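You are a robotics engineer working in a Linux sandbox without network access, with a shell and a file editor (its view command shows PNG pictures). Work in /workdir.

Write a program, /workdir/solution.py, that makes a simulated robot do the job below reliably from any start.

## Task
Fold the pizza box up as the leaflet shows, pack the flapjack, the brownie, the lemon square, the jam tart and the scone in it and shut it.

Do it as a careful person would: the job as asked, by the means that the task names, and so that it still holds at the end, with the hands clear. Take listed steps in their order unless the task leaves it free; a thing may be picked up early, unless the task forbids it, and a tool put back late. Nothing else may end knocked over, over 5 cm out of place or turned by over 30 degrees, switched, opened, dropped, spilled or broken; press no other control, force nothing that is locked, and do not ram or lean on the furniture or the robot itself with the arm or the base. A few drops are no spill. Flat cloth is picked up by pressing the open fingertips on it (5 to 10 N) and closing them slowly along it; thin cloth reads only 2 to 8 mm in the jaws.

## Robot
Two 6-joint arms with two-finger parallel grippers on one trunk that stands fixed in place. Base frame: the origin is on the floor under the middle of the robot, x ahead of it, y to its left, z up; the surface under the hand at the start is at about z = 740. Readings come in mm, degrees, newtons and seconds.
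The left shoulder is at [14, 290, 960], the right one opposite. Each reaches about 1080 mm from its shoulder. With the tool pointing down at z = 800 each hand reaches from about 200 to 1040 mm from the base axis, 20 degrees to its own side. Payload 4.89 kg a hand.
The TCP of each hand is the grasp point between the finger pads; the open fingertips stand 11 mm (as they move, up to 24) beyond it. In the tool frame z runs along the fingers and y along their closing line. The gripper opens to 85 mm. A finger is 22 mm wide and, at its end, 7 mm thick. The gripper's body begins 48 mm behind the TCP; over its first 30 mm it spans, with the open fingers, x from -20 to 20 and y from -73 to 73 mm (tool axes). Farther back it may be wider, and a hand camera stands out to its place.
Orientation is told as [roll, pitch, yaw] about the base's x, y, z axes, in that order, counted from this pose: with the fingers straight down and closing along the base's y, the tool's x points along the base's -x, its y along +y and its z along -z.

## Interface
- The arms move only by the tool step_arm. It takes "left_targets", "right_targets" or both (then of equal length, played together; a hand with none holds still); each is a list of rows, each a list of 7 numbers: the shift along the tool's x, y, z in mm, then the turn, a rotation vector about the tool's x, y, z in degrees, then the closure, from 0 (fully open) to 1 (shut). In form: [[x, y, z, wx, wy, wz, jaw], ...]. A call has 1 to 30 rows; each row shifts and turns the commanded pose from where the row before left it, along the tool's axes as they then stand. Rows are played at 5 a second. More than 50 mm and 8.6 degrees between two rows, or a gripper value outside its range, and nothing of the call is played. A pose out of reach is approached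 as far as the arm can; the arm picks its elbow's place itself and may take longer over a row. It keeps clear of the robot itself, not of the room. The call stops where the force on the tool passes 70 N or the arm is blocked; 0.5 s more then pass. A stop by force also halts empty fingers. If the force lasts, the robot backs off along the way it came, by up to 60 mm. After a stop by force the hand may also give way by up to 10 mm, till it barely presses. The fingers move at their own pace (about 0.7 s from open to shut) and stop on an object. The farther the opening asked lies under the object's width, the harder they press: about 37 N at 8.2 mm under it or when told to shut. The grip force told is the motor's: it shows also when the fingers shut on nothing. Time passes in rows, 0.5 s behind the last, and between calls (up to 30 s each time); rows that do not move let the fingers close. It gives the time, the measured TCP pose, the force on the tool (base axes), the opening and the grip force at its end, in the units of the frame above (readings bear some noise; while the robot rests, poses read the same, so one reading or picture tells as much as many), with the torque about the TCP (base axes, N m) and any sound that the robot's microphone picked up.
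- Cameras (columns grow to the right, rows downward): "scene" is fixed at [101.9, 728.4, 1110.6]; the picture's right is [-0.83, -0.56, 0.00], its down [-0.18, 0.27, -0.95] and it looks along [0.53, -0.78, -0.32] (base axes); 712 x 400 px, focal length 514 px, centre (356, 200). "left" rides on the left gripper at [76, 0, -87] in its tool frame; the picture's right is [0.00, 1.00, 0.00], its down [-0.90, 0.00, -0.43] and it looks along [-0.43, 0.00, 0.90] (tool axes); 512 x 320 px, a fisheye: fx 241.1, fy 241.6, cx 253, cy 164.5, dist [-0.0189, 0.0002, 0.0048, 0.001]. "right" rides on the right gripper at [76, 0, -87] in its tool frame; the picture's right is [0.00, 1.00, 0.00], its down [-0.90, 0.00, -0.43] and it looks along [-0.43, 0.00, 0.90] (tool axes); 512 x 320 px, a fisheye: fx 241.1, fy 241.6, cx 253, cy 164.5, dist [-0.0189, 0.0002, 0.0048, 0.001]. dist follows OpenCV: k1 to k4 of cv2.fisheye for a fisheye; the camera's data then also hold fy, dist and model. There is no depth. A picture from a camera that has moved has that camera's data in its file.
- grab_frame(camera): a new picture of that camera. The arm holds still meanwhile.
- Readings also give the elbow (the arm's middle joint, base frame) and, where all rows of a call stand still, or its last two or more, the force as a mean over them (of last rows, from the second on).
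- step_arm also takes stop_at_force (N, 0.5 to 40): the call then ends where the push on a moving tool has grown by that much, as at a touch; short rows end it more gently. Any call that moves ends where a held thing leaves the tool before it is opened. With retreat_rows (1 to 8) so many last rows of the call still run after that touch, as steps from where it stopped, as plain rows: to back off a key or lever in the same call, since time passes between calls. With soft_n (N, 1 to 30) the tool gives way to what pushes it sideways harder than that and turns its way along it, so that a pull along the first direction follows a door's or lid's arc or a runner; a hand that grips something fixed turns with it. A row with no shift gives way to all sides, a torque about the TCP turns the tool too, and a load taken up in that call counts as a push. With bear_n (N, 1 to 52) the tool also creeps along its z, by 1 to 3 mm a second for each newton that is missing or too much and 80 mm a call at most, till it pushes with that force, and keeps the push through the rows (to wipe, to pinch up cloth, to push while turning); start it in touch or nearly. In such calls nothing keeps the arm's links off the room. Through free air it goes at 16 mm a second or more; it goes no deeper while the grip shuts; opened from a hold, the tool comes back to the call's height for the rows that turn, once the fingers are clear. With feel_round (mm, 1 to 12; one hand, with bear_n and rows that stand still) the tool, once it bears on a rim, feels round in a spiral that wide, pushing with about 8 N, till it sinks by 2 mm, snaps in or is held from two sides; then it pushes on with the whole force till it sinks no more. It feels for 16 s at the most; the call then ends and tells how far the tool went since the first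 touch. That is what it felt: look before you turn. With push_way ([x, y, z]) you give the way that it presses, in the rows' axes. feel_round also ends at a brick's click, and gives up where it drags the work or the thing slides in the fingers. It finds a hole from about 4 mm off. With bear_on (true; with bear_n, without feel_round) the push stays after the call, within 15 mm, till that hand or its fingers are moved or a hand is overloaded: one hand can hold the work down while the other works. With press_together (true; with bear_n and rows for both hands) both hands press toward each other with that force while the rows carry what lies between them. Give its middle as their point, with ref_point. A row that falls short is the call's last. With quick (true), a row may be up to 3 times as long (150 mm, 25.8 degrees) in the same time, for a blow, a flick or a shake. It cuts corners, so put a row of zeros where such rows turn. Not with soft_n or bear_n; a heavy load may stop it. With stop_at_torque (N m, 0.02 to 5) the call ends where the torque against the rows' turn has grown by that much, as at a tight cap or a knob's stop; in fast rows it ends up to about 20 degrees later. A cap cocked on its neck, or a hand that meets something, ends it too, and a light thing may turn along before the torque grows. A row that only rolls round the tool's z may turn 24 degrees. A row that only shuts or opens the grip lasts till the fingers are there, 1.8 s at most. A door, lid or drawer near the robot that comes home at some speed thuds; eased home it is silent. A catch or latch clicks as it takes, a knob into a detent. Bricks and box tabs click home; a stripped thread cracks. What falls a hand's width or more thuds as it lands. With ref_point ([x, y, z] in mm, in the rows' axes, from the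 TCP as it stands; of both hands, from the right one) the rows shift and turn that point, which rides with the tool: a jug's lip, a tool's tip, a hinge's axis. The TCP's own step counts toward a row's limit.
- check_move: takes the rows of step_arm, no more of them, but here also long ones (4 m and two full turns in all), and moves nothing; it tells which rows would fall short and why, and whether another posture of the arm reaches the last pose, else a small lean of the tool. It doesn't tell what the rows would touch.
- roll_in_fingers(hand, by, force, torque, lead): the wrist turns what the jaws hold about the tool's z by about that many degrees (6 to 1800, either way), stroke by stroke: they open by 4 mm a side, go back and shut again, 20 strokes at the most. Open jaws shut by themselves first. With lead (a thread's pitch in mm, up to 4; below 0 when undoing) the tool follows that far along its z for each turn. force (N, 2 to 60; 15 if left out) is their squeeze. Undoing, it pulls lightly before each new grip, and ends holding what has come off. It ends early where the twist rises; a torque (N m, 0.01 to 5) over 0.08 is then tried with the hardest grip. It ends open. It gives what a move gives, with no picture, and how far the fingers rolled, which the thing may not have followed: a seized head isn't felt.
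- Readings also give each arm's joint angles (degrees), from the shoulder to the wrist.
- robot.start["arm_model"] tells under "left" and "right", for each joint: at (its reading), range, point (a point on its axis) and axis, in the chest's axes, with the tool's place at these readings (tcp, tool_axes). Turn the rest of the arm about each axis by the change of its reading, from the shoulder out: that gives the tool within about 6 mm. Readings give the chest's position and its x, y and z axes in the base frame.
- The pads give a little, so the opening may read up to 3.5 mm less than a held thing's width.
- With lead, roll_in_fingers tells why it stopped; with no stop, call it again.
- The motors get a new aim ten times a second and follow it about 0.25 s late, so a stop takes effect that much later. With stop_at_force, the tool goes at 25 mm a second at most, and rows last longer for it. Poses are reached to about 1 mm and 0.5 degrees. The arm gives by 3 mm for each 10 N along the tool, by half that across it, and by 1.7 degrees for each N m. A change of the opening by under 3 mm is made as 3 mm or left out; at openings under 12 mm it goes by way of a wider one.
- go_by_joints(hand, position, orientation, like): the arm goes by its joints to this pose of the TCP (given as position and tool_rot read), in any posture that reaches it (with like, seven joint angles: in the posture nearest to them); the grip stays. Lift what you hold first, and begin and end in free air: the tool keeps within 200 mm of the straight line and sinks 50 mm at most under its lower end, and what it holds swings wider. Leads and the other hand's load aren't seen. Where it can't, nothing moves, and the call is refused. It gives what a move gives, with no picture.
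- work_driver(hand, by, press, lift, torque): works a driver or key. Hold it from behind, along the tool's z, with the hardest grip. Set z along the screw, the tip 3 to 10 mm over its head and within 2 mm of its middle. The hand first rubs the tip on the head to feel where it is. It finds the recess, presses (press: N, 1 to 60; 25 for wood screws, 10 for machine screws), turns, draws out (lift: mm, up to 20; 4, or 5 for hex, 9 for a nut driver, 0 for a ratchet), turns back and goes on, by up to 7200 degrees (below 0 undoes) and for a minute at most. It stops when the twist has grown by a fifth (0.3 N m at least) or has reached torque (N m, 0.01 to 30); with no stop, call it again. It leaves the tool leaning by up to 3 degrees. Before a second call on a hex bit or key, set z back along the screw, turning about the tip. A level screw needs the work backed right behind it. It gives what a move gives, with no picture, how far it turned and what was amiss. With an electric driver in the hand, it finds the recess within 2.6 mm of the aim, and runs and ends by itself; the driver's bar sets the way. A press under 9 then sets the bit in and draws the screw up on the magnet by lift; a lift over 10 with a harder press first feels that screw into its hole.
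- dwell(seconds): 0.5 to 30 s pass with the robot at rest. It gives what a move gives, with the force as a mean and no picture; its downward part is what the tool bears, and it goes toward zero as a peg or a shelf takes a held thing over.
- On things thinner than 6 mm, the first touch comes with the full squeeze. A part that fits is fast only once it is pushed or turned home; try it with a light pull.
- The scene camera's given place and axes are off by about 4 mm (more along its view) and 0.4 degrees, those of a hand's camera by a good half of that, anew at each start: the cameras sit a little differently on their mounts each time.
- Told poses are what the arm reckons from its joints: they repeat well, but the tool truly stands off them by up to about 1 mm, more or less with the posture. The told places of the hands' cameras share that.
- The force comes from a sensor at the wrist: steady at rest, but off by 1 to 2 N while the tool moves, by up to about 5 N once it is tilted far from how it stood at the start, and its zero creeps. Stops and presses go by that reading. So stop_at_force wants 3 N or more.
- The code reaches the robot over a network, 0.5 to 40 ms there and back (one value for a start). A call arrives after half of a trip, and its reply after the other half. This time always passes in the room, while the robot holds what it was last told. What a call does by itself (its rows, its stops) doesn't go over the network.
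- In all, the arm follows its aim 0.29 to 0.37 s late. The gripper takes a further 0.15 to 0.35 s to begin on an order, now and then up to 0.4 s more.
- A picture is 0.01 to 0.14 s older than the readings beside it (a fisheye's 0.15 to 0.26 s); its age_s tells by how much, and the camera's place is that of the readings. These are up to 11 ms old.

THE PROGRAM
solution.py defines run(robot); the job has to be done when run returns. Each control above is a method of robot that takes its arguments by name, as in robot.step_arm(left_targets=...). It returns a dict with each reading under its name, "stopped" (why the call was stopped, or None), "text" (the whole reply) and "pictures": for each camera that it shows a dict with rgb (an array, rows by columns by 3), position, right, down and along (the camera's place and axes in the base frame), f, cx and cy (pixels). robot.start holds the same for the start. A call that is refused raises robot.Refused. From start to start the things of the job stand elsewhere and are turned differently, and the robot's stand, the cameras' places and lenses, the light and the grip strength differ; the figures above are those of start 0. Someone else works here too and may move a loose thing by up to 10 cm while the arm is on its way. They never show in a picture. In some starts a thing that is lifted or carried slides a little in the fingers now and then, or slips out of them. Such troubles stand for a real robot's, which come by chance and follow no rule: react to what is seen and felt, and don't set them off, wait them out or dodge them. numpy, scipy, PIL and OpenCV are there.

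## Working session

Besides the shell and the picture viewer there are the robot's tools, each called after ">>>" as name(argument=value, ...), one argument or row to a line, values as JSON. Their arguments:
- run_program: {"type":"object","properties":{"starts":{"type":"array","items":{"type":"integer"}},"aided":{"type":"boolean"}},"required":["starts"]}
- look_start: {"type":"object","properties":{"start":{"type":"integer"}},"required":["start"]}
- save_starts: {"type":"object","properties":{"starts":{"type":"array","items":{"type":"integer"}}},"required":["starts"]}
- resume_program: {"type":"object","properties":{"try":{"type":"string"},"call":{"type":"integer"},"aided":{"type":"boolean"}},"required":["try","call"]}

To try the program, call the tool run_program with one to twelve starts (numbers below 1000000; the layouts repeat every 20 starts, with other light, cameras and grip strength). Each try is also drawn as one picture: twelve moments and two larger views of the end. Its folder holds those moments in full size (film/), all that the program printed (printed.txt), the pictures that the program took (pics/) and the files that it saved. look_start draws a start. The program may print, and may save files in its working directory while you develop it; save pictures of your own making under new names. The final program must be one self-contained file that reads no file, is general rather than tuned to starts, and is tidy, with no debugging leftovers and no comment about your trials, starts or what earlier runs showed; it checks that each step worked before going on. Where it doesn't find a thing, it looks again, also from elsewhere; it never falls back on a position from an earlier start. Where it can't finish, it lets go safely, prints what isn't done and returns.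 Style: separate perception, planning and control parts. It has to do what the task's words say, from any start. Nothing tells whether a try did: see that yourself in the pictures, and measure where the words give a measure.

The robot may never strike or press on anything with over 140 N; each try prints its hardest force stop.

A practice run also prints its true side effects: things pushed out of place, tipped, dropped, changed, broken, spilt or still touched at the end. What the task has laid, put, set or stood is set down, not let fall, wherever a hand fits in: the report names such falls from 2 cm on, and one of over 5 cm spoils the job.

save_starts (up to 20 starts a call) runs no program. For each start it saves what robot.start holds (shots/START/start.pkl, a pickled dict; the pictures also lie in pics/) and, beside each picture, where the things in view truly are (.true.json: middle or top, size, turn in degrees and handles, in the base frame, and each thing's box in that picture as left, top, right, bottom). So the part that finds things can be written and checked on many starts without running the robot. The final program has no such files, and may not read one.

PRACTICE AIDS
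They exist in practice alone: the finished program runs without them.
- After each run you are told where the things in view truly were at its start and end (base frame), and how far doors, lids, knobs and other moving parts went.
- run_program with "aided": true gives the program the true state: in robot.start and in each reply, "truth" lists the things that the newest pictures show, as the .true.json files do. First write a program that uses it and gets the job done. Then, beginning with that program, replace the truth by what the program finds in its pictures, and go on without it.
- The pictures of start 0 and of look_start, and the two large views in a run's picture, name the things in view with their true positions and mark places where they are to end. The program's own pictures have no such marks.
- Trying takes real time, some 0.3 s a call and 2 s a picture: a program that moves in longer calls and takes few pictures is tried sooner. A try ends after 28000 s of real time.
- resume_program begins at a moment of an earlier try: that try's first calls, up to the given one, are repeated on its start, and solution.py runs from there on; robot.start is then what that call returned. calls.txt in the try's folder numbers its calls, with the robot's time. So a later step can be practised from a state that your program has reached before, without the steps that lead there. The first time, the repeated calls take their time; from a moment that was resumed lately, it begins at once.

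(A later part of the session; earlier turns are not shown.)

```bash
cd /workdir; cat src/0_head.py src/4_plan.py
```

```text
"""Folds the pizza box, packs the five cakes in it and shuts it.

Parts: geometry (frames and the card's model), perception (pictures to the state of
the box and the cakes), planning (tool paths) and control (moves, checks, retries).
Lengths are in mm, angles in degrees and forces in N.
"""
import re
from dataclasses import dataclass, field, replace
from functools import partial

import cv2
import numpy as np
from scipy.spatial.transform import Rotation

# ======================================================================================
# Geometry
# ======================================================================================

X, Y, Z = np.eye(3)
TABLE = 740.0                       # height of the table top
CARD = 2.75                         # thickness of the card
OPEN = 85.3                         # widest opening of a gripper
DOWN = np.diag([-1.0, 1.0, -1.0])   # tool axes with the fingers straight down
HANDS = ("left", "right")


class Trouble(Exception):
    """A step cannot go on as planned."""


def sind(angle):
    return np.sin(np.radians(angle))


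def cosd(angle):
    return np.cos(np.radians(angle))


def wrap(angle, period=360.0):
    """The equivalent of an angle that lies nearest to zero."""
    return (angle + period / 2) % period - period / 2


def turn(x=0.0, y=0.0, z=0.0):
    """Matrix of a rotation vector."""
    return cv2.Rodrigues(np.radians([x, y, z]))[0]


def facing(yaw, lean_x=0.0, lean_y=0.0):
    """Tool axes pointing down, turned by yaw, with the wrist leaning toward +x and +y."""
    return turn(-lean_y, lean_x) @ turn(z=yaw) @ DOWN


def attitude(axes):
    """The yaw and the two leans from which `facing` makes these axes."""
    up = -axes[:, 2]
    lean_x, lean_y = up[:2] * np.degrees(np.arccos(min(1.0, up[2]))) / (np.hypot(*up[:2]) + 1e-9)
    level = turn(-lean_y, lean_x).T @ axes @ DOWN
    return np.array([np.degrees(np.arctan2(level[1, 0], level[0, 0])), lean_x, lean_y])


def tip_length(gap):
    """How far the fingertips stand beyond the TCP at this opening."""
    return np.sqrt(57.15 ** 2 - (gap / 2 - 6.7) ** 2) - 32.85


@dataclass(frozen=True, eq=False)
class Pose:
    """Place, axes and opening of a gripper."""
    place: np.ndarray
    axes: np.ndarray
    gap: float

    def shifted(self, x=0.0, y=0.0, z=0.0):
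        return replace(self, place=self.place + [x, y, z])

    def opened(self, gap):
        return replace(self, gap=gap)

    @property
    def tip(self):
        return self.place + tip_length(self.gap) * self.axes[:, 2]


def at_tip(point, axes, gap=0.0, toward=None):
    """Pose with the middle of the fingertips, or the tip on the side `toward`, at a point."""
    side = 0.0 if toward is None else np.sign(axes[:, 1] @ toward) * gap / 2
    return Pose(np.asarray(point, float) - axes @ [0, side, tip_length(gap)], axes, gap)


@dataclass(frozen=True, eq=False)
class Panel:
    """A face of the flat blank. It folds up about the line `hinge` along `out`."""
    parent: str
    out: np.ndarray
    hinge: float
    outline: list


def symmetric(*half):
    return [*half, *[(-x, y) for x, y in reversed(half)]]


def lay_out_blank():
    """The panels in the box's frame: origin under the base's middle, +y to the front wall."""
    panels = {
        "base": Panel("", Y, 0.0, symmetric((86.5, -91.5), (86.5, 91.5))),
        "front wall": Panel("base", Y, 91.5, symmetric((88.5, 91.5), (88.5, 139))),
        "wall top": Panel("front wall", Y, 139, symmetric((84, 139), (84, 146))),
        "inner wall": Panel("wall top", Y, 146, symmetric(
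            (84.5, 146), (81, 193.2), (65, 193.2), (63, 196.2), (32, 196.2), (30, 193.2))),
        "back wall": Panel("base", -Y, 91.5, symmetric((87.5, -91.5), (87.5, -140))),
        "lid": Panel("back wall", -Y, 140, symmetric((82.5, -140), (82.5, -313))),
        "flap": Panel("lid", -Y, 313, symmetric((78.5, -313), (66.2, -354))),
    }
    for side, sign in (("far", 1), ("near", -1)):
        for name, parent, out, hinge, outline in (
            ("side", "base", sign * X, 86.5, [(86.5, -89), (135, -89), (135, 88), (86.5, 88)]),
            ("front ear", f"{side} side", Y, 88,
             [(90.5, 88), (133.5, 88), (133.5, 128), (123, 148.3), (90.5, 148.3)]),
            ("back ear", f"{side} side", -Y, 89,
             [(90, -89), (133.8, -89), (133.8, -123.5), (123, -144), (90, -144)]),
            ("wing", "lid", sign * X, 82,
             [(82, -147), (100, -153.5), (114, -170), (123.5, -192), (123.5, -292), (82, -307)]),
        ):
            panels[f"{side} {name}"] = Panel(parent, out, hinge, [(sign * x, y) for x, y in outline])
    return panels


PANELS = lay_out_blank()
CREASES = [name for name in PANELS if name != "base"]
PLACEMENT = ["x", "y", "yaw"]


class Box(dict):
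    """State of the box: x, y and yaw of its base, and the angle of each crease."""

    def but(self, changes):
        return Box({**self, **changes})

    @property
    def origin(self):
        return np.array([self["x"], self["y"], TABLE])

    @property
    def axes(self):
        return turn(z=self["yaw"])

    def point(self, local):
        return self.origin + np.asarray(local, float) @ self.axes.T

    def local(self, point):
        return (np.asarray(point, float) - self.origin) @ self.axes

    def pose(self, local):
        return Pose(self.point(local.place), self.axes @ local.axes, local.gap)

    def path(self, poses):
        return [self.pose(pose) for pose in poses]

    def frames(self):
        """For each panel, the rotation and shift that take the flat blank to where it is."""
        frames = {"base": (self.axes, self.origin)}
        for name in CREASES:
            panel = PANELS[name]
            axes, shift = frames[panel.parent]
            pivot = panel.out * panel.hinge + Z * CARD / 2
            folded = axes @ turn(panel.out[1] * self[name], -panel.out[0] * self[name])
            frames[name] = folded, shift + (axes - folded) @ pivot
        return frames


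# ======================================================================================
# Planning: tool poses, in the box's frame unless said otherwise
# ======================================================================================

AWAY = {"left": facing(0, 0, 35), "right": facing(0, 0, -40)}   # leaning clear of the other hand
PARKED = {"left": at_tip([20, 290, 230], facing(0, 15), OPEN),
          "right": at_tip([30, -640, 230], facing(0, 15), OPEN)}
CALIBRATION_POSES = [
    {"left": at_tip([10, 70, 240], facing(0, 15), OPEN), "right": at_tip([10, -250, 240], facing(0, 15), OPEN)},
    {"left": at_tip([20, 40, 150], facing(-80), OPEN), "right": at_tip([20, -230, 150], facing(80), OPEN)},
    {"left": at_tip([20, 130, 200], facing(70, 0, -10), OPEN), "right": at_tip([20, -300, 200], facing(-70, 0, 10), OPEN)},
]


def other(hand):
    return HANDS[hand == "left"]


def within_reach(base, pose):
    """A pose in the room, moved toward or away from an arm's base as far as its reach asks."""
    x, y, z = pose.place - 242 * pose.axes[:, 2] - base
    farthest = np.hypot(np.sqrt(max(0.0, 817 ** 2 - z ** 2)) + 100, 133) - 14
    change = np.clip(np.hypot(x, y), 292, farthest) / np.hypot(x, y) - 1
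    return pose.shifted(x * change, y * change)


def in_reach(base, pose):
    return np.allclose(within_reach(base, pose).place, pose.place)


# ---- panels that lie flat ------------------------------------------------------------

@dataclass(frozen=True)
class Fold:
    """How one open finger folds a panel up from flat while the other hand pins the card."""
    crease: str
    width: float        # from the crease to the panel's edge
    hand: str
    yaw: float
    start: float        # where along the crease the finger takes the edge ...
    end: float          # ... and where it goes from there, clear of the pinning hand
    pin: tuple
    peak: float         # the card springs back, so the finger goes this far ...
    hold: float         # ... and stays for so many seconds
    rest: float         # the angle that this should leave
    least: float        # the angle that will do

    @property
    def out(self):
        return PANELS[self.crease].out

    def finger(self, out, up, along=None):
        """Pose with the outer fingertip so far out from the crease and up from the table."""
        along = self.start if along is None else along
        point = (PANELS[self.crease].hinge + out) * self.out + up * Z + along * np.abs(np.cross(self.out, Z))
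        return at_tip(point, facing(self.yaw, *(4 * self.out[:2])), OPEN, self.out)

    def arc(self, radius, first, last):
        """Up round the crease, pressing on the panel's edge."""
        return [self.finger(radius * cosd(a), radius * sind(a)) for a in np.arange(first, last + 1, 5)]

    def swing(self, first, peak):
        """Under the lifted panel's edge and over with it. Gives the way there and the way back."""
        radius, there, back = 0.72 * self.width, [], []
        for angle in np.linspace(first, peak, int((peak - first) / 8) + 2):
            if angle < 90:
                out = self.width * cosd(angle) - np.interp(angle, [12, 45, 70], [6, 4, 0])
                up = np.clip(self.width * sind(angle) - 9, 1, radius)
            else:
                out, up = radius * cosd(angle), max(3, radius * sind(angle) + CARD / 2 * (1 - cosd(angle)))
            along = np.interp(angle, [55, 100], [self.start, self.end])
            there.append(self.finger(out + CARD / 2 * sind(angle), up, along))
            if angle > min(self.rest - 14, peak - 1):
                back.insert(0, there[-1])
        return there, back[1::2] + back[-1:]


SIDES = [Fold("far side", 48.5, "left", -90, 0, 45, (-30, -15), 157, 14, 84, 79),
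         Fold("near side", 48.5, "right", 90, 0, -45, (25, 15), 157, 14, 84, 79)]
INNER_WALL = Fold("inner wall", 47.5, "left", 0, 0, 0, (0, -15), 165, 1, 83, 70)
# The wings are creased only half way: pressing outward on the sides, they keep the lid shut.
WINGS = [Fold("near wing", 41.5, "right", 90, -215, -262, (38, -200), 95, 0, 45, 36),
         Fold("far wing", 41.5, "right", 90, -215, -262, (-38, -200), 95, 0, 45, 36)]
FLAP = Fold("flap", 41.5, "right", 0, 10, -48, (10, -200), 180, 6, 102, 99)


# ---- ears ----------------------------------------------------------------------------

@dataclass(frozen=True)
class Ear:
    """How the closed fingers sweep an ear of a standing side round into the box.

    They lean back and push low. A push at the top would tip the side and jam the ear.
    """
    side: str
    end: str
    hand: str

    @property
    def crease(self):
        return f"{self.side} {self.end} ear"

    def fingers(self, way, lean, swivel):
        """Poses from how far the tips are in from the side and out from the ear's crease."""
        panel, across = PANELS[self.crease], PANELS[f"{self.side} side"].out
        axes = turn(z=swivel * across[0] * panel.out[1]) @ facing(0, 0, lean * panel.out[1])
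        return [at_tip((87.5 - inward) * across + (panel.hinge + outward) * panel.out + 14 * Z, axes)
                for inward, outward in way]

    def sweeps(self):
        """Ways there and back, the best first. Near its base an arm has to lean more."""
        there = [(-32, 40), (-10, 42), (10, 40), (26, 31), (38, 14), (41, -4), (36, -18), (28, -25), (22.5, -26)]
        back = [(38, -14), (43, 2), (44, 16)]
        for leans in ((30, 0), (40, 0), (42, 10), (45, 20), (45, 28)):
            yield self.fingers(there, *leans), self.fingers(back, *leans)


FRONT_EARS = [Ear("far", "front", "left"), Ear("near", "front", "left")]
BACK_EARS = [Ear("far", "back", "right"), Ear("near", "back", "right")]


# ---- the front wall ------------------------------------------------------------------

ROLL_X = -22.0      # where along the front wall the left hand works, leaving room for the right


def inner_wall_swing(first):
    """Over with the inner wall. The creases before it yield too, so the arc starts low."""
    way = [(50, 4), (40, 5), (34, 14), (27, 22), (18, 28), (8, 32)]
    way += [(33 * cosd(a), 33 * sind(a) + 4) for a in range(90, 171, 10)] + [(-33, 7)]
    there = [INNER_WALL.finger(out, up) for out, up in way]
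    return there[0 if first < 30 else 3:], there[-3:5:-2] + [INNER_WALL.finger(16, 32)]


def on_inner_wall(wall, curl, gap, back=0.0):
    """Fingers astride the inner wall's edge, with it and the front wall at these angles."""
    y = 91.5 + 54.5 * cosd(wall) + (27 + back) * cosd(wall + curl)
    z = CARD / 2 + 54.5 * sind(wall) + (27 + back) * sind(wall + curl)
    return at_tip([0, y, z], facing(0, 0, 90 - wall - curl), gap)


def behind_front_wall(way):
    """Poses from the outer fingertip's y and z, the hand's lean and its opening."""
    return [at_tip([ROLL_X, y, z], facing(0, 0, lean), gap, Y) for y, z, lean, gap in way]


FRONT_WALL_RAISE = behind_front_wall([
    (165, 95, 10, OPEN), (165, 40, 30, OPEN), (150, 8, 30, OPEN), (130, 9, 30, OPEN), (122, 18, 30, OPEN),
    (114, 27, 33, OPEN), (104, 34, 36, OPEN), (94, 38, 40, OPEN), (94, 38, 40, 46), (94, 38, 40, 46)])
FRONT_WALL_ROLL = behind_front_wall([
    (94, 38, 30, 46), (94, 38, 20, 42), (94, 38, 10, 38), (95, 38, 0, 34), (101, 35, 0, 34),
    (102, 31, 0, 34), (102, 28, 0, 28), (100, 24, 0, 22), (97, 24, 0, 16), (94, 24, 0, 10)])


def astride_front_wall(z, gap):
    return at_tip([ROLL_X, 86, z], facing(0), gap)


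def over_tab(y, z):
    """The long way of the closed fingertips lies across the wall, so they cannot slip off it."""
    return at_tip([52, y, z], facing(-90, 12, -40))


# ---- the lid -------------------------------------------------------------------------

def backward(angle):
    """Direction of a panel of the lid's chain that has come up by this angle."""
    return np.array([0.0, -cosd(angle), sind(angle)])


BACK_HINGE = np.array([0.0, -91.5, CARD / 2])


def on_lid(wall, lid, along, inward):
    """The point so far along the lid from its crease and so far off it toward the inside."""
    return BACK_HINGE + 48.5 * backward(wall) + along * backward(wall + lid) + inward * backward(wall + lid + 90)


def on_flap(angle, flap, tilt, gap, back=0.0):
    """Fingers astride the flap, with the lid lifted by this angle. The tilt spares the arm's reach."""
    turned = 1.1 * angle + flap
    point = BACK_HINGE + (221.5 - min(angle, 20) / 13) * backward(angle) + (12 + back) * backward(turned)
    lean = turned - 90 + np.interp(angle, [0, 15, 30], [0, -1, -5])
    return at_tip(point, facing(0, 0, lean) @ turn(y=-tilt), gap)


def lid_lifts(flap):
    """Ways to lift the flat lid by its flap so that it stays ajar, the best first."""
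    for peak, tilt in ((55, 0), (55, 15), (55, 30), (50, 15), (50, 30), (45, 15)):
        at = partial(on_flap, flap=flap, tilt=tilt)
        yield [at(0, gap=40, back=70), at(0, gap=40, back=30), at(0, gap=40), *[at(0, gap=0)] * 3,
               *[at(angle, gap=0) for angle in (*range(5, peak, 5), *[peak] * 18, *np.linspace(peak - 6, 15, 6))],
               *[at(15, gap=40)] * 3, at(15, gap=40, back=60)]


def lid_push(ajar):
    """Behind the lid, up with it and the back wall, and then over with the lid alone."""
    first = np.clip(ajar - 10, 1.3, 7)
    up = [BACK_HINGE + [0, -250, 203 * sind(first)]]
    up += [BACK_HINGE + 203 * backward(angle) for angle in (first, *range(14, 95, 8))]
    over = [on_lid(90, lid, 152, -8) for lid in (15, 25, 35, 43, 50, 57)]
    return [at_tip(point, AWAY["right"]) for point in up + over]


def box_shift(box):
    """How far to push the box from the left arm's base, so that both hands fit beside it."""
    return min(100.0, box["y"] - 200) if box["y"] > 265 else 0.0


def at_front(y, z):
    """Open fingers side by side before the front wall."""
    return at_tip([0, y + 11, z], facing(-90, 0, 8), OPEN)


def at_wings(wall, lid, half_width, inward=22.0):
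    """Poses of both hands, closed, one outside each wing."""
    poses = {}
    for hand, sign, leans in (("left", 1, [10, 35, 35, 0]), ("right", -1, [5, 18, 10, -20])):
        axes = facing(0, sign * np.interp(half_width, [78, 95], [15, 7]),
                      np.interp(wall + lid, [73, 98, 120, 165], leans))
        poses[hand] = at_tip(on_lid(wall, lid, 122, inward) + sign * (half_width * X - 11 * axes[:, 0]), axes)
    return poses


def lid_descent(wall, lid):
    """Angles of back wall and lid on the way down. The lid leads, or the box would slide."""
    way = [(wall + 2, lid + 10), (max(50, wall + 3), max(48, lid + 11))]
    way += [(max(w, wall + 3), max(l, lid + 11)) for w, l in ((60, 50), (73, 52), (83, 55), (90, 60))]
    return way[:4], way[4:] + [(92, 69), (92, 77)]


def on_top(lid, axes):
    return at_tip(on_lid(90.5, lid, 135, -CARD / 2), axes)


def at_flap(y, z):
    return at_tip([0, y, z], facing(0, 0, 55))


# ---- the cakes -----------------------------------------------------------------------

# Each cake's place in the box, and the yaws of the hand that leave its fingers room there.
SLOTS = {
    "flapjack": ((0, -3), (90, -90)),
    "brownie": ((47, 29), (0, 180)),
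    "lemon square": ((-47, 29), (0, 180)),
    "jam tart": ((47, -35), (0, 180)),
    "scone": ((-47, -35), (0, 180)),
}
# Places to look for cakes from, in pairs: what two views agree on lies at a cake's height.
LOOKOUTS = [(hand, at_tip([x + aside, y, z], axes, OPEN)) for hand, x, y, z, axes in (
    ("right", 30, -520, 230, facing(0, 15)),
    ("right", 160, -540, 230, facing(0, 15)),
    ("left", 20, -330, 290, facing(-90, 0, 25)),
    ("right", 30, -670, 200, facing(0, 10)),
    ("right", -30, -320, 270, facing(0, 15)),
    ("left", -30, 0, 270, facing(0, 15))) for aside in (0, 65)]
GRIP_DEPTH = 3.5    # the fingertips stay this far above a held cake's foot
CARRY = 265.0       # height of the fingertips over the raised lid


def is_packed(box, seen):
    x, y, _ = box.local(seen.place)
    return abs(x) < 55 and -56 < y < 53


@dataclass(frozen=True, eq=False)
class Transfer:
    """How a cake is taken to its slot. Poses are in the room's frame."""
    cake: Cake
    hand: str
    source: np.ndarray
    source_yaw: float
    target: np.ndarray
    target_yaw: float
    tilt: float         # about the closing line, so the cake stays level

    def pose(self, place, yaw, lift, gap):
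        axes = turn(z=yaw) @ facing(0, self.tilt)
        tip = [*place[:2], CAKE_FOOT + GRIP_DEPTH + 11 * abs(sind(self.tilt)) + lift]
        return at_tip(tip, axes, self.cake.width).opened(gap)

    def pick(self, lift, gap):
        return self.pose(self.source, self.source_yaw, lift, gap)

    def put(self, lift, gap):
        return self.pose(self.target, self.target_yaw, lift, gap)

    def carry(self, box, gap):
        """From above the cake to above its slot, over the lid if that is in the way."""
        (x0, y0, _), (x1, _, _) = box.local(self.source), box.local(self.target)
        if y0 > -90:
            return [self.pick(80, gap), self.put(80, gap)]
        middle = box.point([np.clip((x0 + x1) / 2, -10, 30), -240, 0])
        halfway = (self.source_yaw + self.target_yaw) / 2
        return [self.pick(150 if y0 < -330 else CARRY, gap), self.pose(middle, halfway, CARRY, gap),
                self.pose(box.point([x1 / 2, -80, 0]), self.target_yaw, CARRY, gap), self.put(80, gap)]


def finger_room(transfer, neighbours):
    """The least gap between the opened fingers and the other cakes."""
    axes = turn(z=transfer.source_yaw)
    room = np.inf
    for cake, seen in neighbours:
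        rim = (seen.place + cake.rim()[0] @ turn(z=seen.yaw).T - transfer.source) @ axes
        beyond = np.abs(rim[:, :2]) - [12 + 16 * abs(sind(transfer.tilt)), transfer.cake.width / 2 + 19]
        room = min(room, beyond.max(1).min())
    return room


def plan_transfers(box, bases, cake, seen, neighbours):
    """The ways to take a cake to its slot that are within reach, the best first."""
    slot, slot_yaws = SLOTS[cake.name]
    target = box.point([*slot, 0])
    step = 15.0 if cake.round else cake.symmetry
    ranked = []
    for hand in HANDS:
        for tilt in (0, 10, -10, 18, -18, 25):
            for source_yaw in wrap(seen.yaw + 90 + np.arange(0, 360, step)):
                for slot_yaw in slot_yaws:
                    target_yaw = box["yaw"] + slot_yaw * (1 if hand == "right" else -1)
                    transfer = Transfer(cake, hand, seen.place, source_yaw, target, target_yaw, tilt)
                    leans_to_lid = tilt * sind(target_yaw - box["yaw"]) < -11
                    leans_to_wall = tilt * cosd(slot_yaw) * slot[0] > 11 * 47
                    poses = [transfer.pick(0, OPEN), *transfer.carry(box, OPEN), transfer.put(0, OPEN)]
                    if leans_to_lid or leans_to_wall or abs(source_yaw) > 125:
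                        continue
                    if all(in_reach(bases[hand], pose) for pose in poses):
                        cramped = max(0.0, 4 - finger_room(transfer, neighbours))
                        cost = (200 * (hand == "left") + 25 * cramped + 4 * abs(tilt)
                                + 0.3 * abs(source_yaw) + 0.3 * abs(target_yaw - source_yaw))
                        ranked.append((cost, transfer))
    return [transfer for _, transfer in sorted(ranked, key=lambda entry: entry[0])]
```

```bash
cd /workdir; cat src/5_rig.py src/3_eyes.py src/2_cakes.py; cat w/dev.py w/build.sh w/res.py
```

```text
# ======================================================================================
# Control
# ======================================================================================

class Rig:
    """Moves the hands along poses in the room, and reads what they feel."""

    WRIST_MIDDLE = {"left": -20.0, "right": 20.0}   # the yaw about which each wrist turns freely

    def __init__(self, robot):
        self.robot, self.reading, self.heard = robot, robot.start, ""
        self.aim = {hand: self.pose(hand) for hand in HANDS}
        chest = np.array(robot.start["chest position"])
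        self.bases = {hand: chest + robot.start["arm_model"][hand]["point"][0] for hand in HANDS}

    def pose(self, hand):
        axes = Rotation.from_euler("xyz", self.reading[f"{hand}_tool_rot"], degrees=True).as_matrix() @ DOWN
        return Pose(np.array(self.reading[f"{hand}_position"], float), axes,
                    min(OPEN, self.reading[f"{hand}_finger_gap"]))

    def force(self, hand):
        return np.array(self.reading.get(f"{hand}_mean force") or self.reading[f"{hand}_ft_force"], float)

    def grip(self, hand):
        return self.reading[f"{hand}_grip_force"]

    def wait(self, seconds):
        self.reading = self.robot.dwell(seconds=max(0.5, seconds))

    def pictures(self, names):
        """Pictures are a little older than their cameras' places, so the arms settle first."""
        self.wait(0.5)
        return {name: self.robot.grab_frame(camera=name)["pictures"][name] for name in names}

    def subdivide(self, hand, path, step, spin):
        """The path cut into rows of at most `step` mm and `spin` degrees."""
        def angles_of(pose):
            yaw, *lean = attitude(pose.axes)
            return np.array([self.WRIST_MIDDLE[hand] + wrap(yaw - self.WRIST_MIDDLE[hand]), *lean])

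        poses = []
        for start, end in zip([self.aim[hand], *path], path):
            shift, first = end.place - start.place, angles_of(start)
            change = angles_of(end) - first
            count = int(np.ceil(max(1, np.linalg.norm(shift) / step - 1e-6,
                                    (abs(change[0]) + np.hypot(*change[1:])) / spin)))
            poses += [Pose(start.place + shift * share, facing(*(first + change * share)), end.gap)
                      for share in np.arange(1, count + 1) / count]
        return poses

    def rows(self, hand, poses):
        return [[*map(float, start.axes.T @ (end.place - start.place)),
                 *map(float, Rotation.from_matrix(start.axes.T @ end.axes).as_rotvec(degrees=True)),
                 float(np.clip(1 - end.gap / OPEN, 0, 1))]
                for start, end in zip([self.aim[hand], *poses], poses)]

    def resync(self, hand):
        """Takes the measured pose for the commanded one. They agree while nothing pushes the hand."""
        self.aim[hand] = self.pose(hand).opened(self.aim[hand].gap)

    def move(self, paths, step=48.0, spin=8.4, still_holds=None, **options):
        """Plays a path for each hand. Tells whether it ended at a touch (with stop_at_force).

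        A stop for a slip in the fingers is passed over unless `still_holds` says no.
        """
        slips = 0
        while any(paths.values()):
            paths = {hand: self.subdivide(hand, path, step, spin) for hand, path in paths.items()}
            length = max(map(len, paths.values()))
            paths = {hand: path + path[-1:] * (length - len(path)) for hand, path in paths.items()}
            played = min(length, 30)
            try:
                self.reading = self.robot.step_arm(
                    **{f"{hand}_targets": self.rows(hand, path[:played]) for hand, path in paths.items()}, **options)
            except self.robot.Refused as refusal:
                raise Trouble(f"a move was refused: {refusal}") from refusal
            text = self.reading["text"]
            self.heard += " ".join(re.findall(r"heard:.*", text))
            row = re.search(r"stopped in row (\d+)", text)
            played = min(played, int(row[1])) if row else played
            self.aim.update({hand: path[played - 1] for hand, path in paths.items()})
            if self.reading["stopped"] or "out of reach" in text:
                for hand in paths:
                    self.resync(hand)
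                if "left the tool" not in text:
                    if "stop_at_force" in options and "out of reach" not in text:
                        return True
                    raise Trouble(self.reading["stopped"] or "a pose is out of reach")
                slips, played = slips + 1, played - 1
                if slips > 6 or (still_holds and not still_holds()):
                    raise Trouble("what was held has slipped out")
            paths = {hand: path[played:] for hand, path in paths.items()}
        return False

    def go(self, hand, *path, **options):
        return self.move({hand: path}, **options)

    def travel(self, goals, height=95.0):
        """Takes hands to their goals with the fingertips at least this high over the table."""
        def raised(hand, pose):
            lift = TABLE + height - pose.tip[2]
            return within_reach(self.bases[hand], pose.shifted(z=lift)) if lift > 1 else pose

        paths = {}
        for hand, goal in goals.items():
            self.resync(hand)
            way = [self.aim[hand], raised(hand, self.aim[hand]), raised(hand, goal), goal]
            paths[hand] = [end for start, end in zip(way, way[1:])
                           if np.linalg.norm(end.place - start.place) > 1 or end is goal]
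        self.move(paths)
        for hand in goals:
            self.resync(hand)

    def hold_down(self, hand, pose, newtons):
        """Sets the fingertips down gently at a pose and keeps them pressing there."""
        self.go(hand, *[pose.shifted(z=z) for z in (25, 12, 6, 2, -2, -6)])
        aim = self.aim[hand]
        self.go(hand, *[aim] * 5, bear_n=newtons, bear_on=True, push_way=[float(v) for v in aim.axes.T @ -Z])
        self.resync(hand)

    def rise(self, hand, by):
        self.resync(hand)
        self.go(hand, self.aim[hand].shifted(z=by))
        self.resync(hand)

    def reaches(self, hand, path):
        """Asks the robot whether it can take a hand through these poses."""
        poses = self.subdivide(hand, path, 400.0, 90.0)
        try:
            return "short" not in self.robot.check_move(**{f"{hand}_targets": self.rows(hand, poses)})["text"]
        except self.robot.Refused:
            return False


# ---- keeping track -------------------------------------------------------------------

class Eyes:
    """Takes pictures, and keeps the state of the box up to date from them."""

    def __init__(self, rig):
        self.rig = rig
        self.cameras = {name: Camera() for name in ("scene", *HANDS)}
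        self.box = None
        self.assumed = dict.fromkeys(CREASES, 0.0)      # crease angles as last measured
        self.slack = dict.fromkeys(CREASES, 1.5)        # how far they may have strayed

    def views_of(self, pictures):
        return [View(name, picture, self.cameras[name]) for name, picture in pictures.items()]

    def views(self, *names):
        return self.views_of(self.rig.pictures(names or self.cameras))

    def discover(self, views):
        """Finds the flat blank without knowing where it was. Tells whether it did."""
        self.box = find_blank(views)
        if self.box is not None:
            for _ in range(2):
                learn_colours(views, self.box)
                self.box, _ = fit_box(views, self.box, self.box, {"x": 20, "y": 20, "yaw": 5})
        return self.box is not None

    def calibrate(self, views):
        """Learns the cameras' colours and mounts from several views of the flat blank."""
        learn_colours(views, self.box)
        self.box, _ = fit_box(views, self.box, self.box, {"x": 20, "y": 20, "yaw": 5}, calibrate=True)

    def assume(self, angles, slack):
        self.assumed.update(angles)
        self.slack.update(dict.fromkeys(angles, slack))

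    def look(self, expected=None):
        """Finds the box again, and measures the creases that should now stand as expected."""
        expected = expected or {}
        spread = {"x": 10, "y": 10, "yaw": 3, **self.slack, **dict.fromkeys(expected, 12.0)}
        for _ in range(3):
            views = self.views()
            start = search_box(views, self.box.but({**self.assumed, **expected}), list(expected))
            box, doubt = fit_box(views, start, start, spread)
            if max(doubt["x"], doubt["y"]) < 2.0:
                self.box = box
                self.assume({name: box[name] for name in expected}, 3.0)
                return box
        raise Trouble("the box is not to be seen")


# ---- the cakes -----------------------------------------------------------------------

CAKE_FOOT = TABLE + 3.5     # about where a cake's foot is, on the tray or in the box


@dataclass(frozen=True)
class Cake:
    """A cake to pack. It is gripped across its width, which lies along its yaw."""
    name: str
    colour: str
    width: float
    length: float
    height: float
    round: bool = False
    taper: float = 1.0

    @property
    def grip(self):
        """The opening that holds it and leaves no dent."""
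        return 0.93 * self.width

    @property
    def symmetry(self):
        """The turn after which it looks the same."""
        return 1.0 if self.round else 90.0 if abs(self.length - self.width) < 4 else 180.0

    def rim(self):
        """Points round its top, seen from above, and the outward normals there."""
        if self.round:
            normals = np.array([turn(z=angle) @ X for angle in range(0, 360, 15)])
            return normals * self.width / 2, normals
        half = np.array([self.width, self.length, 0]) / 2
        normals = np.repeat([X, Y, -X, -Y], 6, axis=0)
        along = np.cross(Z, normals) * np.tile(np.linspace(-0.85, 0.85, 6), 4)[:, None]
        return (normals + along) * half, normals


CAKES = (
    Cake("flapjack", "orange", 36, 50, 18),
    Cake("brownie", "brown", 42, 42, 20),
    Cake("lemon square", "pale", 41, 41, 19.5),
    Cake("jam tart", "red", 45, 45, 18, round=True, taper=0.75),
    Cake("scone", "orange", 45, 45, 18, round=True),
)


@dataclass(frozen=True, eq=False)
class Sighting:
    """Where a cake was seen, and how well its shape fitted (0 to 1)."""
    place: np.ndarray
    yaw: float
    score: float


def can_show(view, cake):
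    """In an overexposed picture a pale cake is as white as the tray."""
    return not (view.clipped and cake.colour == "pale")


def likely_places(view, cake, grid, pitch):
    """The grid's points round which the picture has the colour of this cake's top."""
    rgb = sample(view.smooth, view.project(grid))
    known = view.camera
    warm, green = warmth(rgb) - known.table_warmth, greenness(rgb) - known.table_greenness
    level = rgb[..., 1]
    light = level / (cv2.medianBlur(level.astype(np.uint8), int(50 / pitch) * 2 + 1) + 1.0)
    shows = {
        "orange": (light > 0.72) & (warm > 1.55 * (known.card_warmth - known.table_warmth)) & (green > -0.3),
        "brown": (light < 1.0) & (warm > 0.12) & (warm < 0.75) & (green < -0.26) & (green > -0.75),
        "pale": (light > 1.1) & (warm > -0.02) & (warm < 0.5),
        "red": green < -0.8,
    }[cake.colour].astype(np.float32)

    def mean_within(image, size):
        return cv2.blur(image, (int(size / pitch) | 1,) * 2)

    return grid[(mean_within(shows, 22) > 0.7) & (mean_within(shows, 74) < 0.62)]


def outline_scores(view, cake, places, yaw):
    """How clearly the picture shows the cake's edges if its top's middle is at each place."""
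    points, normals = (part @ turn(z=yaw).T for part in cake.rim())
    top = places[:, None] + points
    foot = places[:, None] + points * cake.taper - cake.height * Z
    sight = view.place - top
    side_seen = np.sum((sight * cake.height / sight[..., 2:] - points * (1 - cake.taper)) * normals, -1)
    weights = np.concatenate([np.ones(top.shape[:2]), np.clip(side_seen / 3, 0, 1)], 1)
    rims, across = np.concatenate([top, foot], 1), 1.5 * np.concatenate([normals, normals])
    inner, outer = (sample(view.smooth, view.project(rims + sign * across)) for sign in (-1, 1))
    step = np.linalg.norm(np.log((inner + 15) / (outer + 15)), axis=-1) * (outer.max(-1) > 0)
    return np.sum(weights * step / (step + 0.22), 1) / weights.sum(1)


def fit_cake(view, cake, places):
    """The best fit of the cake's shape at or near one of these places."""
    def best_of(places, yaws):
        scores = np.array([outline_scores(view, cake, places, yaw) for yaw in yaws])
        which_yaw, which_place = np.unravel_index(scores.argmax(), scores.shape)
        return Sighting(places[which_place], yaws[which_yaw], scores.max())

    best = best_of(places, np.arange(0, cake.symmetry, 7.5))
    for size in (1.2, 0.4):
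        nearby = best.place + size * table_grid((-3, 4), (-3, 4), 1, 0).reshape(-1, 3)
        best = best_of(nearby, [0.0] if cake.round else best.yaw + 2 * size * np.arange(-2, 3))
    return best


def find_cake(view, cake, centre, radius, foot=CAKE_FOOT):
    """Looks for a cake within a square about a place. Gives a Sighting or None."""
    pitch, margin = 2.0, 50
    (x, y), reach = centre[:2], radius + margin
    grid = table_grid((x - reach, x + reach), (y - reach, y + reach), pitch, foot + cake.height)
    places = likely_places(view, cake, grid, pitch)
    places = places[np.abs(places[:, :2] - [x, y]).max(1) < radius]
    places = places[::1 + len(places) // 1500]
    rivals = [other for other in CAKES if other.colour == cake.colour and other is not cake]
    for _ in range(3):
        if not len(places):
            break
        seen = fit_cake(view, cake, places)
        here = np.linalg.norm(places - seen.place, axis=1) < 25
        if seen.score < 0.42:
            break
        if all(fit_cake(view, rival, np.vstack([seen.place, places[here]])).score < seen.score for rival in rivals):
            return seen
        places = places[~here]
    return None




# ---- DEV HOOKS
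import pickle as _pk, time as _time
np.set_printoptions(precision=1,suppress=True,linewidth=220)
class _Spy:
    def __init__(s,robot):
        s.r=robot; s.start=robot.start; s.Refused=robot.Refused; s.T={}; s.n=0; s.last=robot.start; s.rec=[]; s.es=[]; s.maxF=0; s.upd(robot.start); s.tag=''
    def upd(s,o):
        for t in o.get('truth') or []: s.T[t['name'].replace('pizza box ','').replace('left ','far ').replace('right ','near ').replace('lid wing','wing').replace('lid flap','flap')]=t
        if 'clock' in o and 'left_position' in o: s.last=o
    def __getattr__(s,name):
        f=getattr(s.r,name)
        def call(**k):
            s.n+=1; o=f(**k); s.upd(o)
            if name=='step_arm':
                extra=[l for l in o['text'].split('\n') if not l.startswith(('left_','right_','chest','clock','left joints','right joints','stops so far'))]
                if extra: print('   NOTE',s.n,[e[:150].replace('the commanded pose is now the measured one','') for e in extra])
                if _VERBOSE and any(v in s.tag for v in _VERBOSE): print('    ',s.n,*['%s F%s g%.1f/%.1f'%(h[0],np.array(o[h+'_ft_force']),o[h+'_finger_gap'],o[h+'_grip_force']) for h in HANDS if h+'_targets' in k],s.angles())
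            if name=='check_move' and ('short' in o['text'] or not s.__dict__.get('cm')): s.cm=1; print('   CHECK',o['text'][:260])
            return o
        return call
    def angles(s):
        old=s.__dict__.setdefault('old',{}); out=[]
        for k in CREASES:
            if k in s.T and abs(s.T[k]['now']-old.get(k,0))>1.5: old[k]=s.T[k]['now']; out.append(_ab(k)+'=%.0f'%old[k])
        return ' '.join(out)
    def box(s):
        b=s.T.get('pizza box'); return b and Box({'x':b['centre'][0],'y':b['centre'][1],'yaw':wrap(b['yaw']-180),**{k:s.T[k]['now'] if k in s.T else 0 for k in CREASES}})
def _ab(k): return ''.join(w[0] for w in k.split()).upper()+('g' if 'wing' in k else '')
_S=None; _VERBOSE=[]
_look=Eyes.look
def _dlook(self,expected=None):
    pre=dict(box=dict(self.box),assumed=dict(self.assumed),slack=dict(self.slack),expected=expected); b=_look(self,expected); t=_S.box()
    _S.rec.append(dict(kind='look',n=_S.n,tag=_S.tag,pre=pre,pics=_S.pics,cams={k:dict(c.__dict__) for k,c in self.cameras.items()},truth=t and dict(t)))
    if t:
        e=np.array([b[k]-t[k] for k in PLACEMENT])
        _S.es.append(e)
        if expected or np.abs(e).max()>3.5: print('  L',_S.n,'e%s'%e if np.abs(e).max()>3 else '',*['%s %.0f/%.0f'%(_ab(k),b[k],t[k]) for k in CREASES if k in (expected or {}) or abs(b[k]-t[k])>7 and k not in('wall top','inner wall')],'tilt' if _S.T['pizza box'].get('tilt',0)>1 else '')
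    else: print('  L',_S.n,np.array([b[k] for k in PLACEMENT]),*['%s %.0f'%(_ab(k),b[k]) for k in (expected or {})])
    return b
Eyes.look=_dlook
_pics=Rig.pictures
def _dpics(self,names):
    p=_pics(self,names); _S.pics={k:{**v,'rgb':cv2.imencode('.png',np.asarray(v['rgb']))[1]} for k,v in p.items()}; return p
Rig.pictures=_dpics
_find=find_cake
def find_cake(view,cake,centre,radius,foot=CAKE_FOOT):
    s=_find(view,cake,centre,radius,foot); t=_S.T.get(cake.name)
    _S.rec.append(dict(kind='cake',n=_S.n,tag=_S.tag,pics=_S.pics,cam=dict(view.camera.__dict__),name=view.name,args=(cake.name,np.array(centre),radius,foot),truth=t))
    e=None if s is None or not t else (s.place-t['centre'])[:2]
    if radius<100 and (s is None or e is None or np.abs(e).max()>3.5) or e is not None and np.abs(e).max()>8: print('  C',_S.n,cake.name[:5],'r%d'%radius,None if s is None else '%s %.2f'%(e,s.score))
    return s
_ach=Job.achieve
def _dach(self,name,step):
    global _RESUME
    if _RESUME:
        if name!=_RESUME['tag']: return True
        e=self.eyes; p=_RESUME['pre']; e.box=Box(p['box']); e.assumed=p['assumed']; e.slack=p['slack']
        for k,c in _RESUME['cams'].items(): e.cameras[k].__dict__.update({a:np.array(v) if a=='mount' else v for a,v in c.items()})
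        for h in HANDS:
            if self.rig.aim[h].gap<1.5: self.rig.aim[h]=self.rig.aim[h].opened(0)
        self.blank=Box(_RESUME['blank']); _RESUME=None
    _S.tag=name; print('== %s [%d, %.0fs]'%(name,_S.n,_S.last['clock']))
    if _STOP and _STOP in name: raise StopIteration
    if _ONCE:
        if not step(): raise StopIteration
        return True
    return _ach(self,name,step)
Job.achieve=_dach
_STOP=None
def run(robot):
    global _S
    _S=_Spy(robot)
    if _RESUME:
        _S.n=_RESUME['n']; _S.start={**_S.dwell(seconds=.5),'arm_model':_RESUME['arm'],'chest position':_RESUME['chest']}
    try: Job(_S).run()
    except StopIteration: pass
    finally:
        t=_S.box(); print('END',_S.n,'%.0fs'%_S.last['clock'],t and ' '.join('%s=%.0f'%(_ab(k),v) for k,v in t.items()))
        if t: print('  cakes',*[t.local(_S.T[c.name]['centre']).round() for c in CAKES if c.name in _S.T])
        if _S.es: print('  pose err mean',np.mean(_S.es,0),'sd',np.std(_S.es,0))
        if _SAVE: _pk.dump(_S.rec,open('rec.pkl','wb'))
_SAVE=True
_RESUME=None; _ONCE=False; _TRACE=0
_move=Rig.move
def _dmove(self,paths,step=48.,spin=8.4,**k):
    if not _TRACE or k or any(self.aim[h].tip[2]>TABLE+_TRACEZ and p[-1].tip[2]>TABLE+_TRACEZ for h,p in paths.items()): return _move(self,paths,step,spin,**k)
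    for i in range(0,max(map(len,paths.values())),_TRACE):
        _move(self,{h:p[i:i+_TRACE] or p[-1:] for h,p in paths.items()},step,spin); t=_S.box()
        print('     ',_S.n,*['%s %s g%.0f F%s'%(h[0],t.local(self.pose(h).tip).round(),self.pose(h).gap,self.force(h).round()) for h in paths],_S.angles())
    return False
Rig.move=_dmove; _TRACEZ=70
_holds=Job.holds_cake
def _dholds(self):
    t=self.carrying; g=self.rig.grip(t.hand); r=_holds(self)
    if _HOLDPIC:
        v,=self.eyes.views(t.hand); tip=self.rig.pose(t.hand).tip; s=find_cake(v,t.cake,tip,14,tip[2]-GRIP_DEPTH-2); print('   hold %.1f/%.1f'%(self.rig.pose(t.hand).gap,g),s and round(s.score,2),end='')
    return r
Job.holds_cake=_dholds; _HOLDPIC=False
#!/bin/bash
# build.sh final | build.sh dev [extra python line]
cd /workdir; cat src/[0-9]_*.py > w/final.py
if [ "$1" = final ]; then cp w/final.py solution.py; else cat w/final.py w/dev.py > solution.py; echo "$2" >> solution.py; fi
python3 -m py_compile solution.py && wc -l solution.py
"""res.py RUN STEP [exp.py] : builds a dev solution that resumes at a step"""
import sys,pickle,glob,re,subprocess,numpy as np
d=glob.glob('/workdir/runs/%s*'%sys.argv[1])[0]; rec=pickle.load(open(d+'/rec.pkl','rb'))
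m=[m for m in re.finditer(r'== (.*) \[(\d+),',open(d+'/printed.txt').read()) if sys.argv[2] in m[1]][0]; n=int(m[2])
r=[r for r in rec if r['kind']=='look' and r['n']>n][0]; st=pickle.load(open('/workdir/shots/14/start.pkl','rb'))
f=lambda o:{k:f(v) for k,v in o.items()} if isinstance(o,dict) else o.tolist() if hasattr(o,'tolist') else o
R=dict(blank=f(rec[0]['pre']['box']),tag=m[1],n=n,pre=f(r['pre']),cams=f(r['cams']),arm={h:{'point':st['arm_model'][h]['point'][:1]} for h in('left','right')},chest=st['chest position'])
subprocess.run(['/workdir/w/build.sh','dev','_RESUME=%r\n'%R+(open('/workdir/w/'+sys.argv[3]).read() if sys.argv[3:] else '')])
print('resume',d.split('/')[-1],'call',n,m[1])
```

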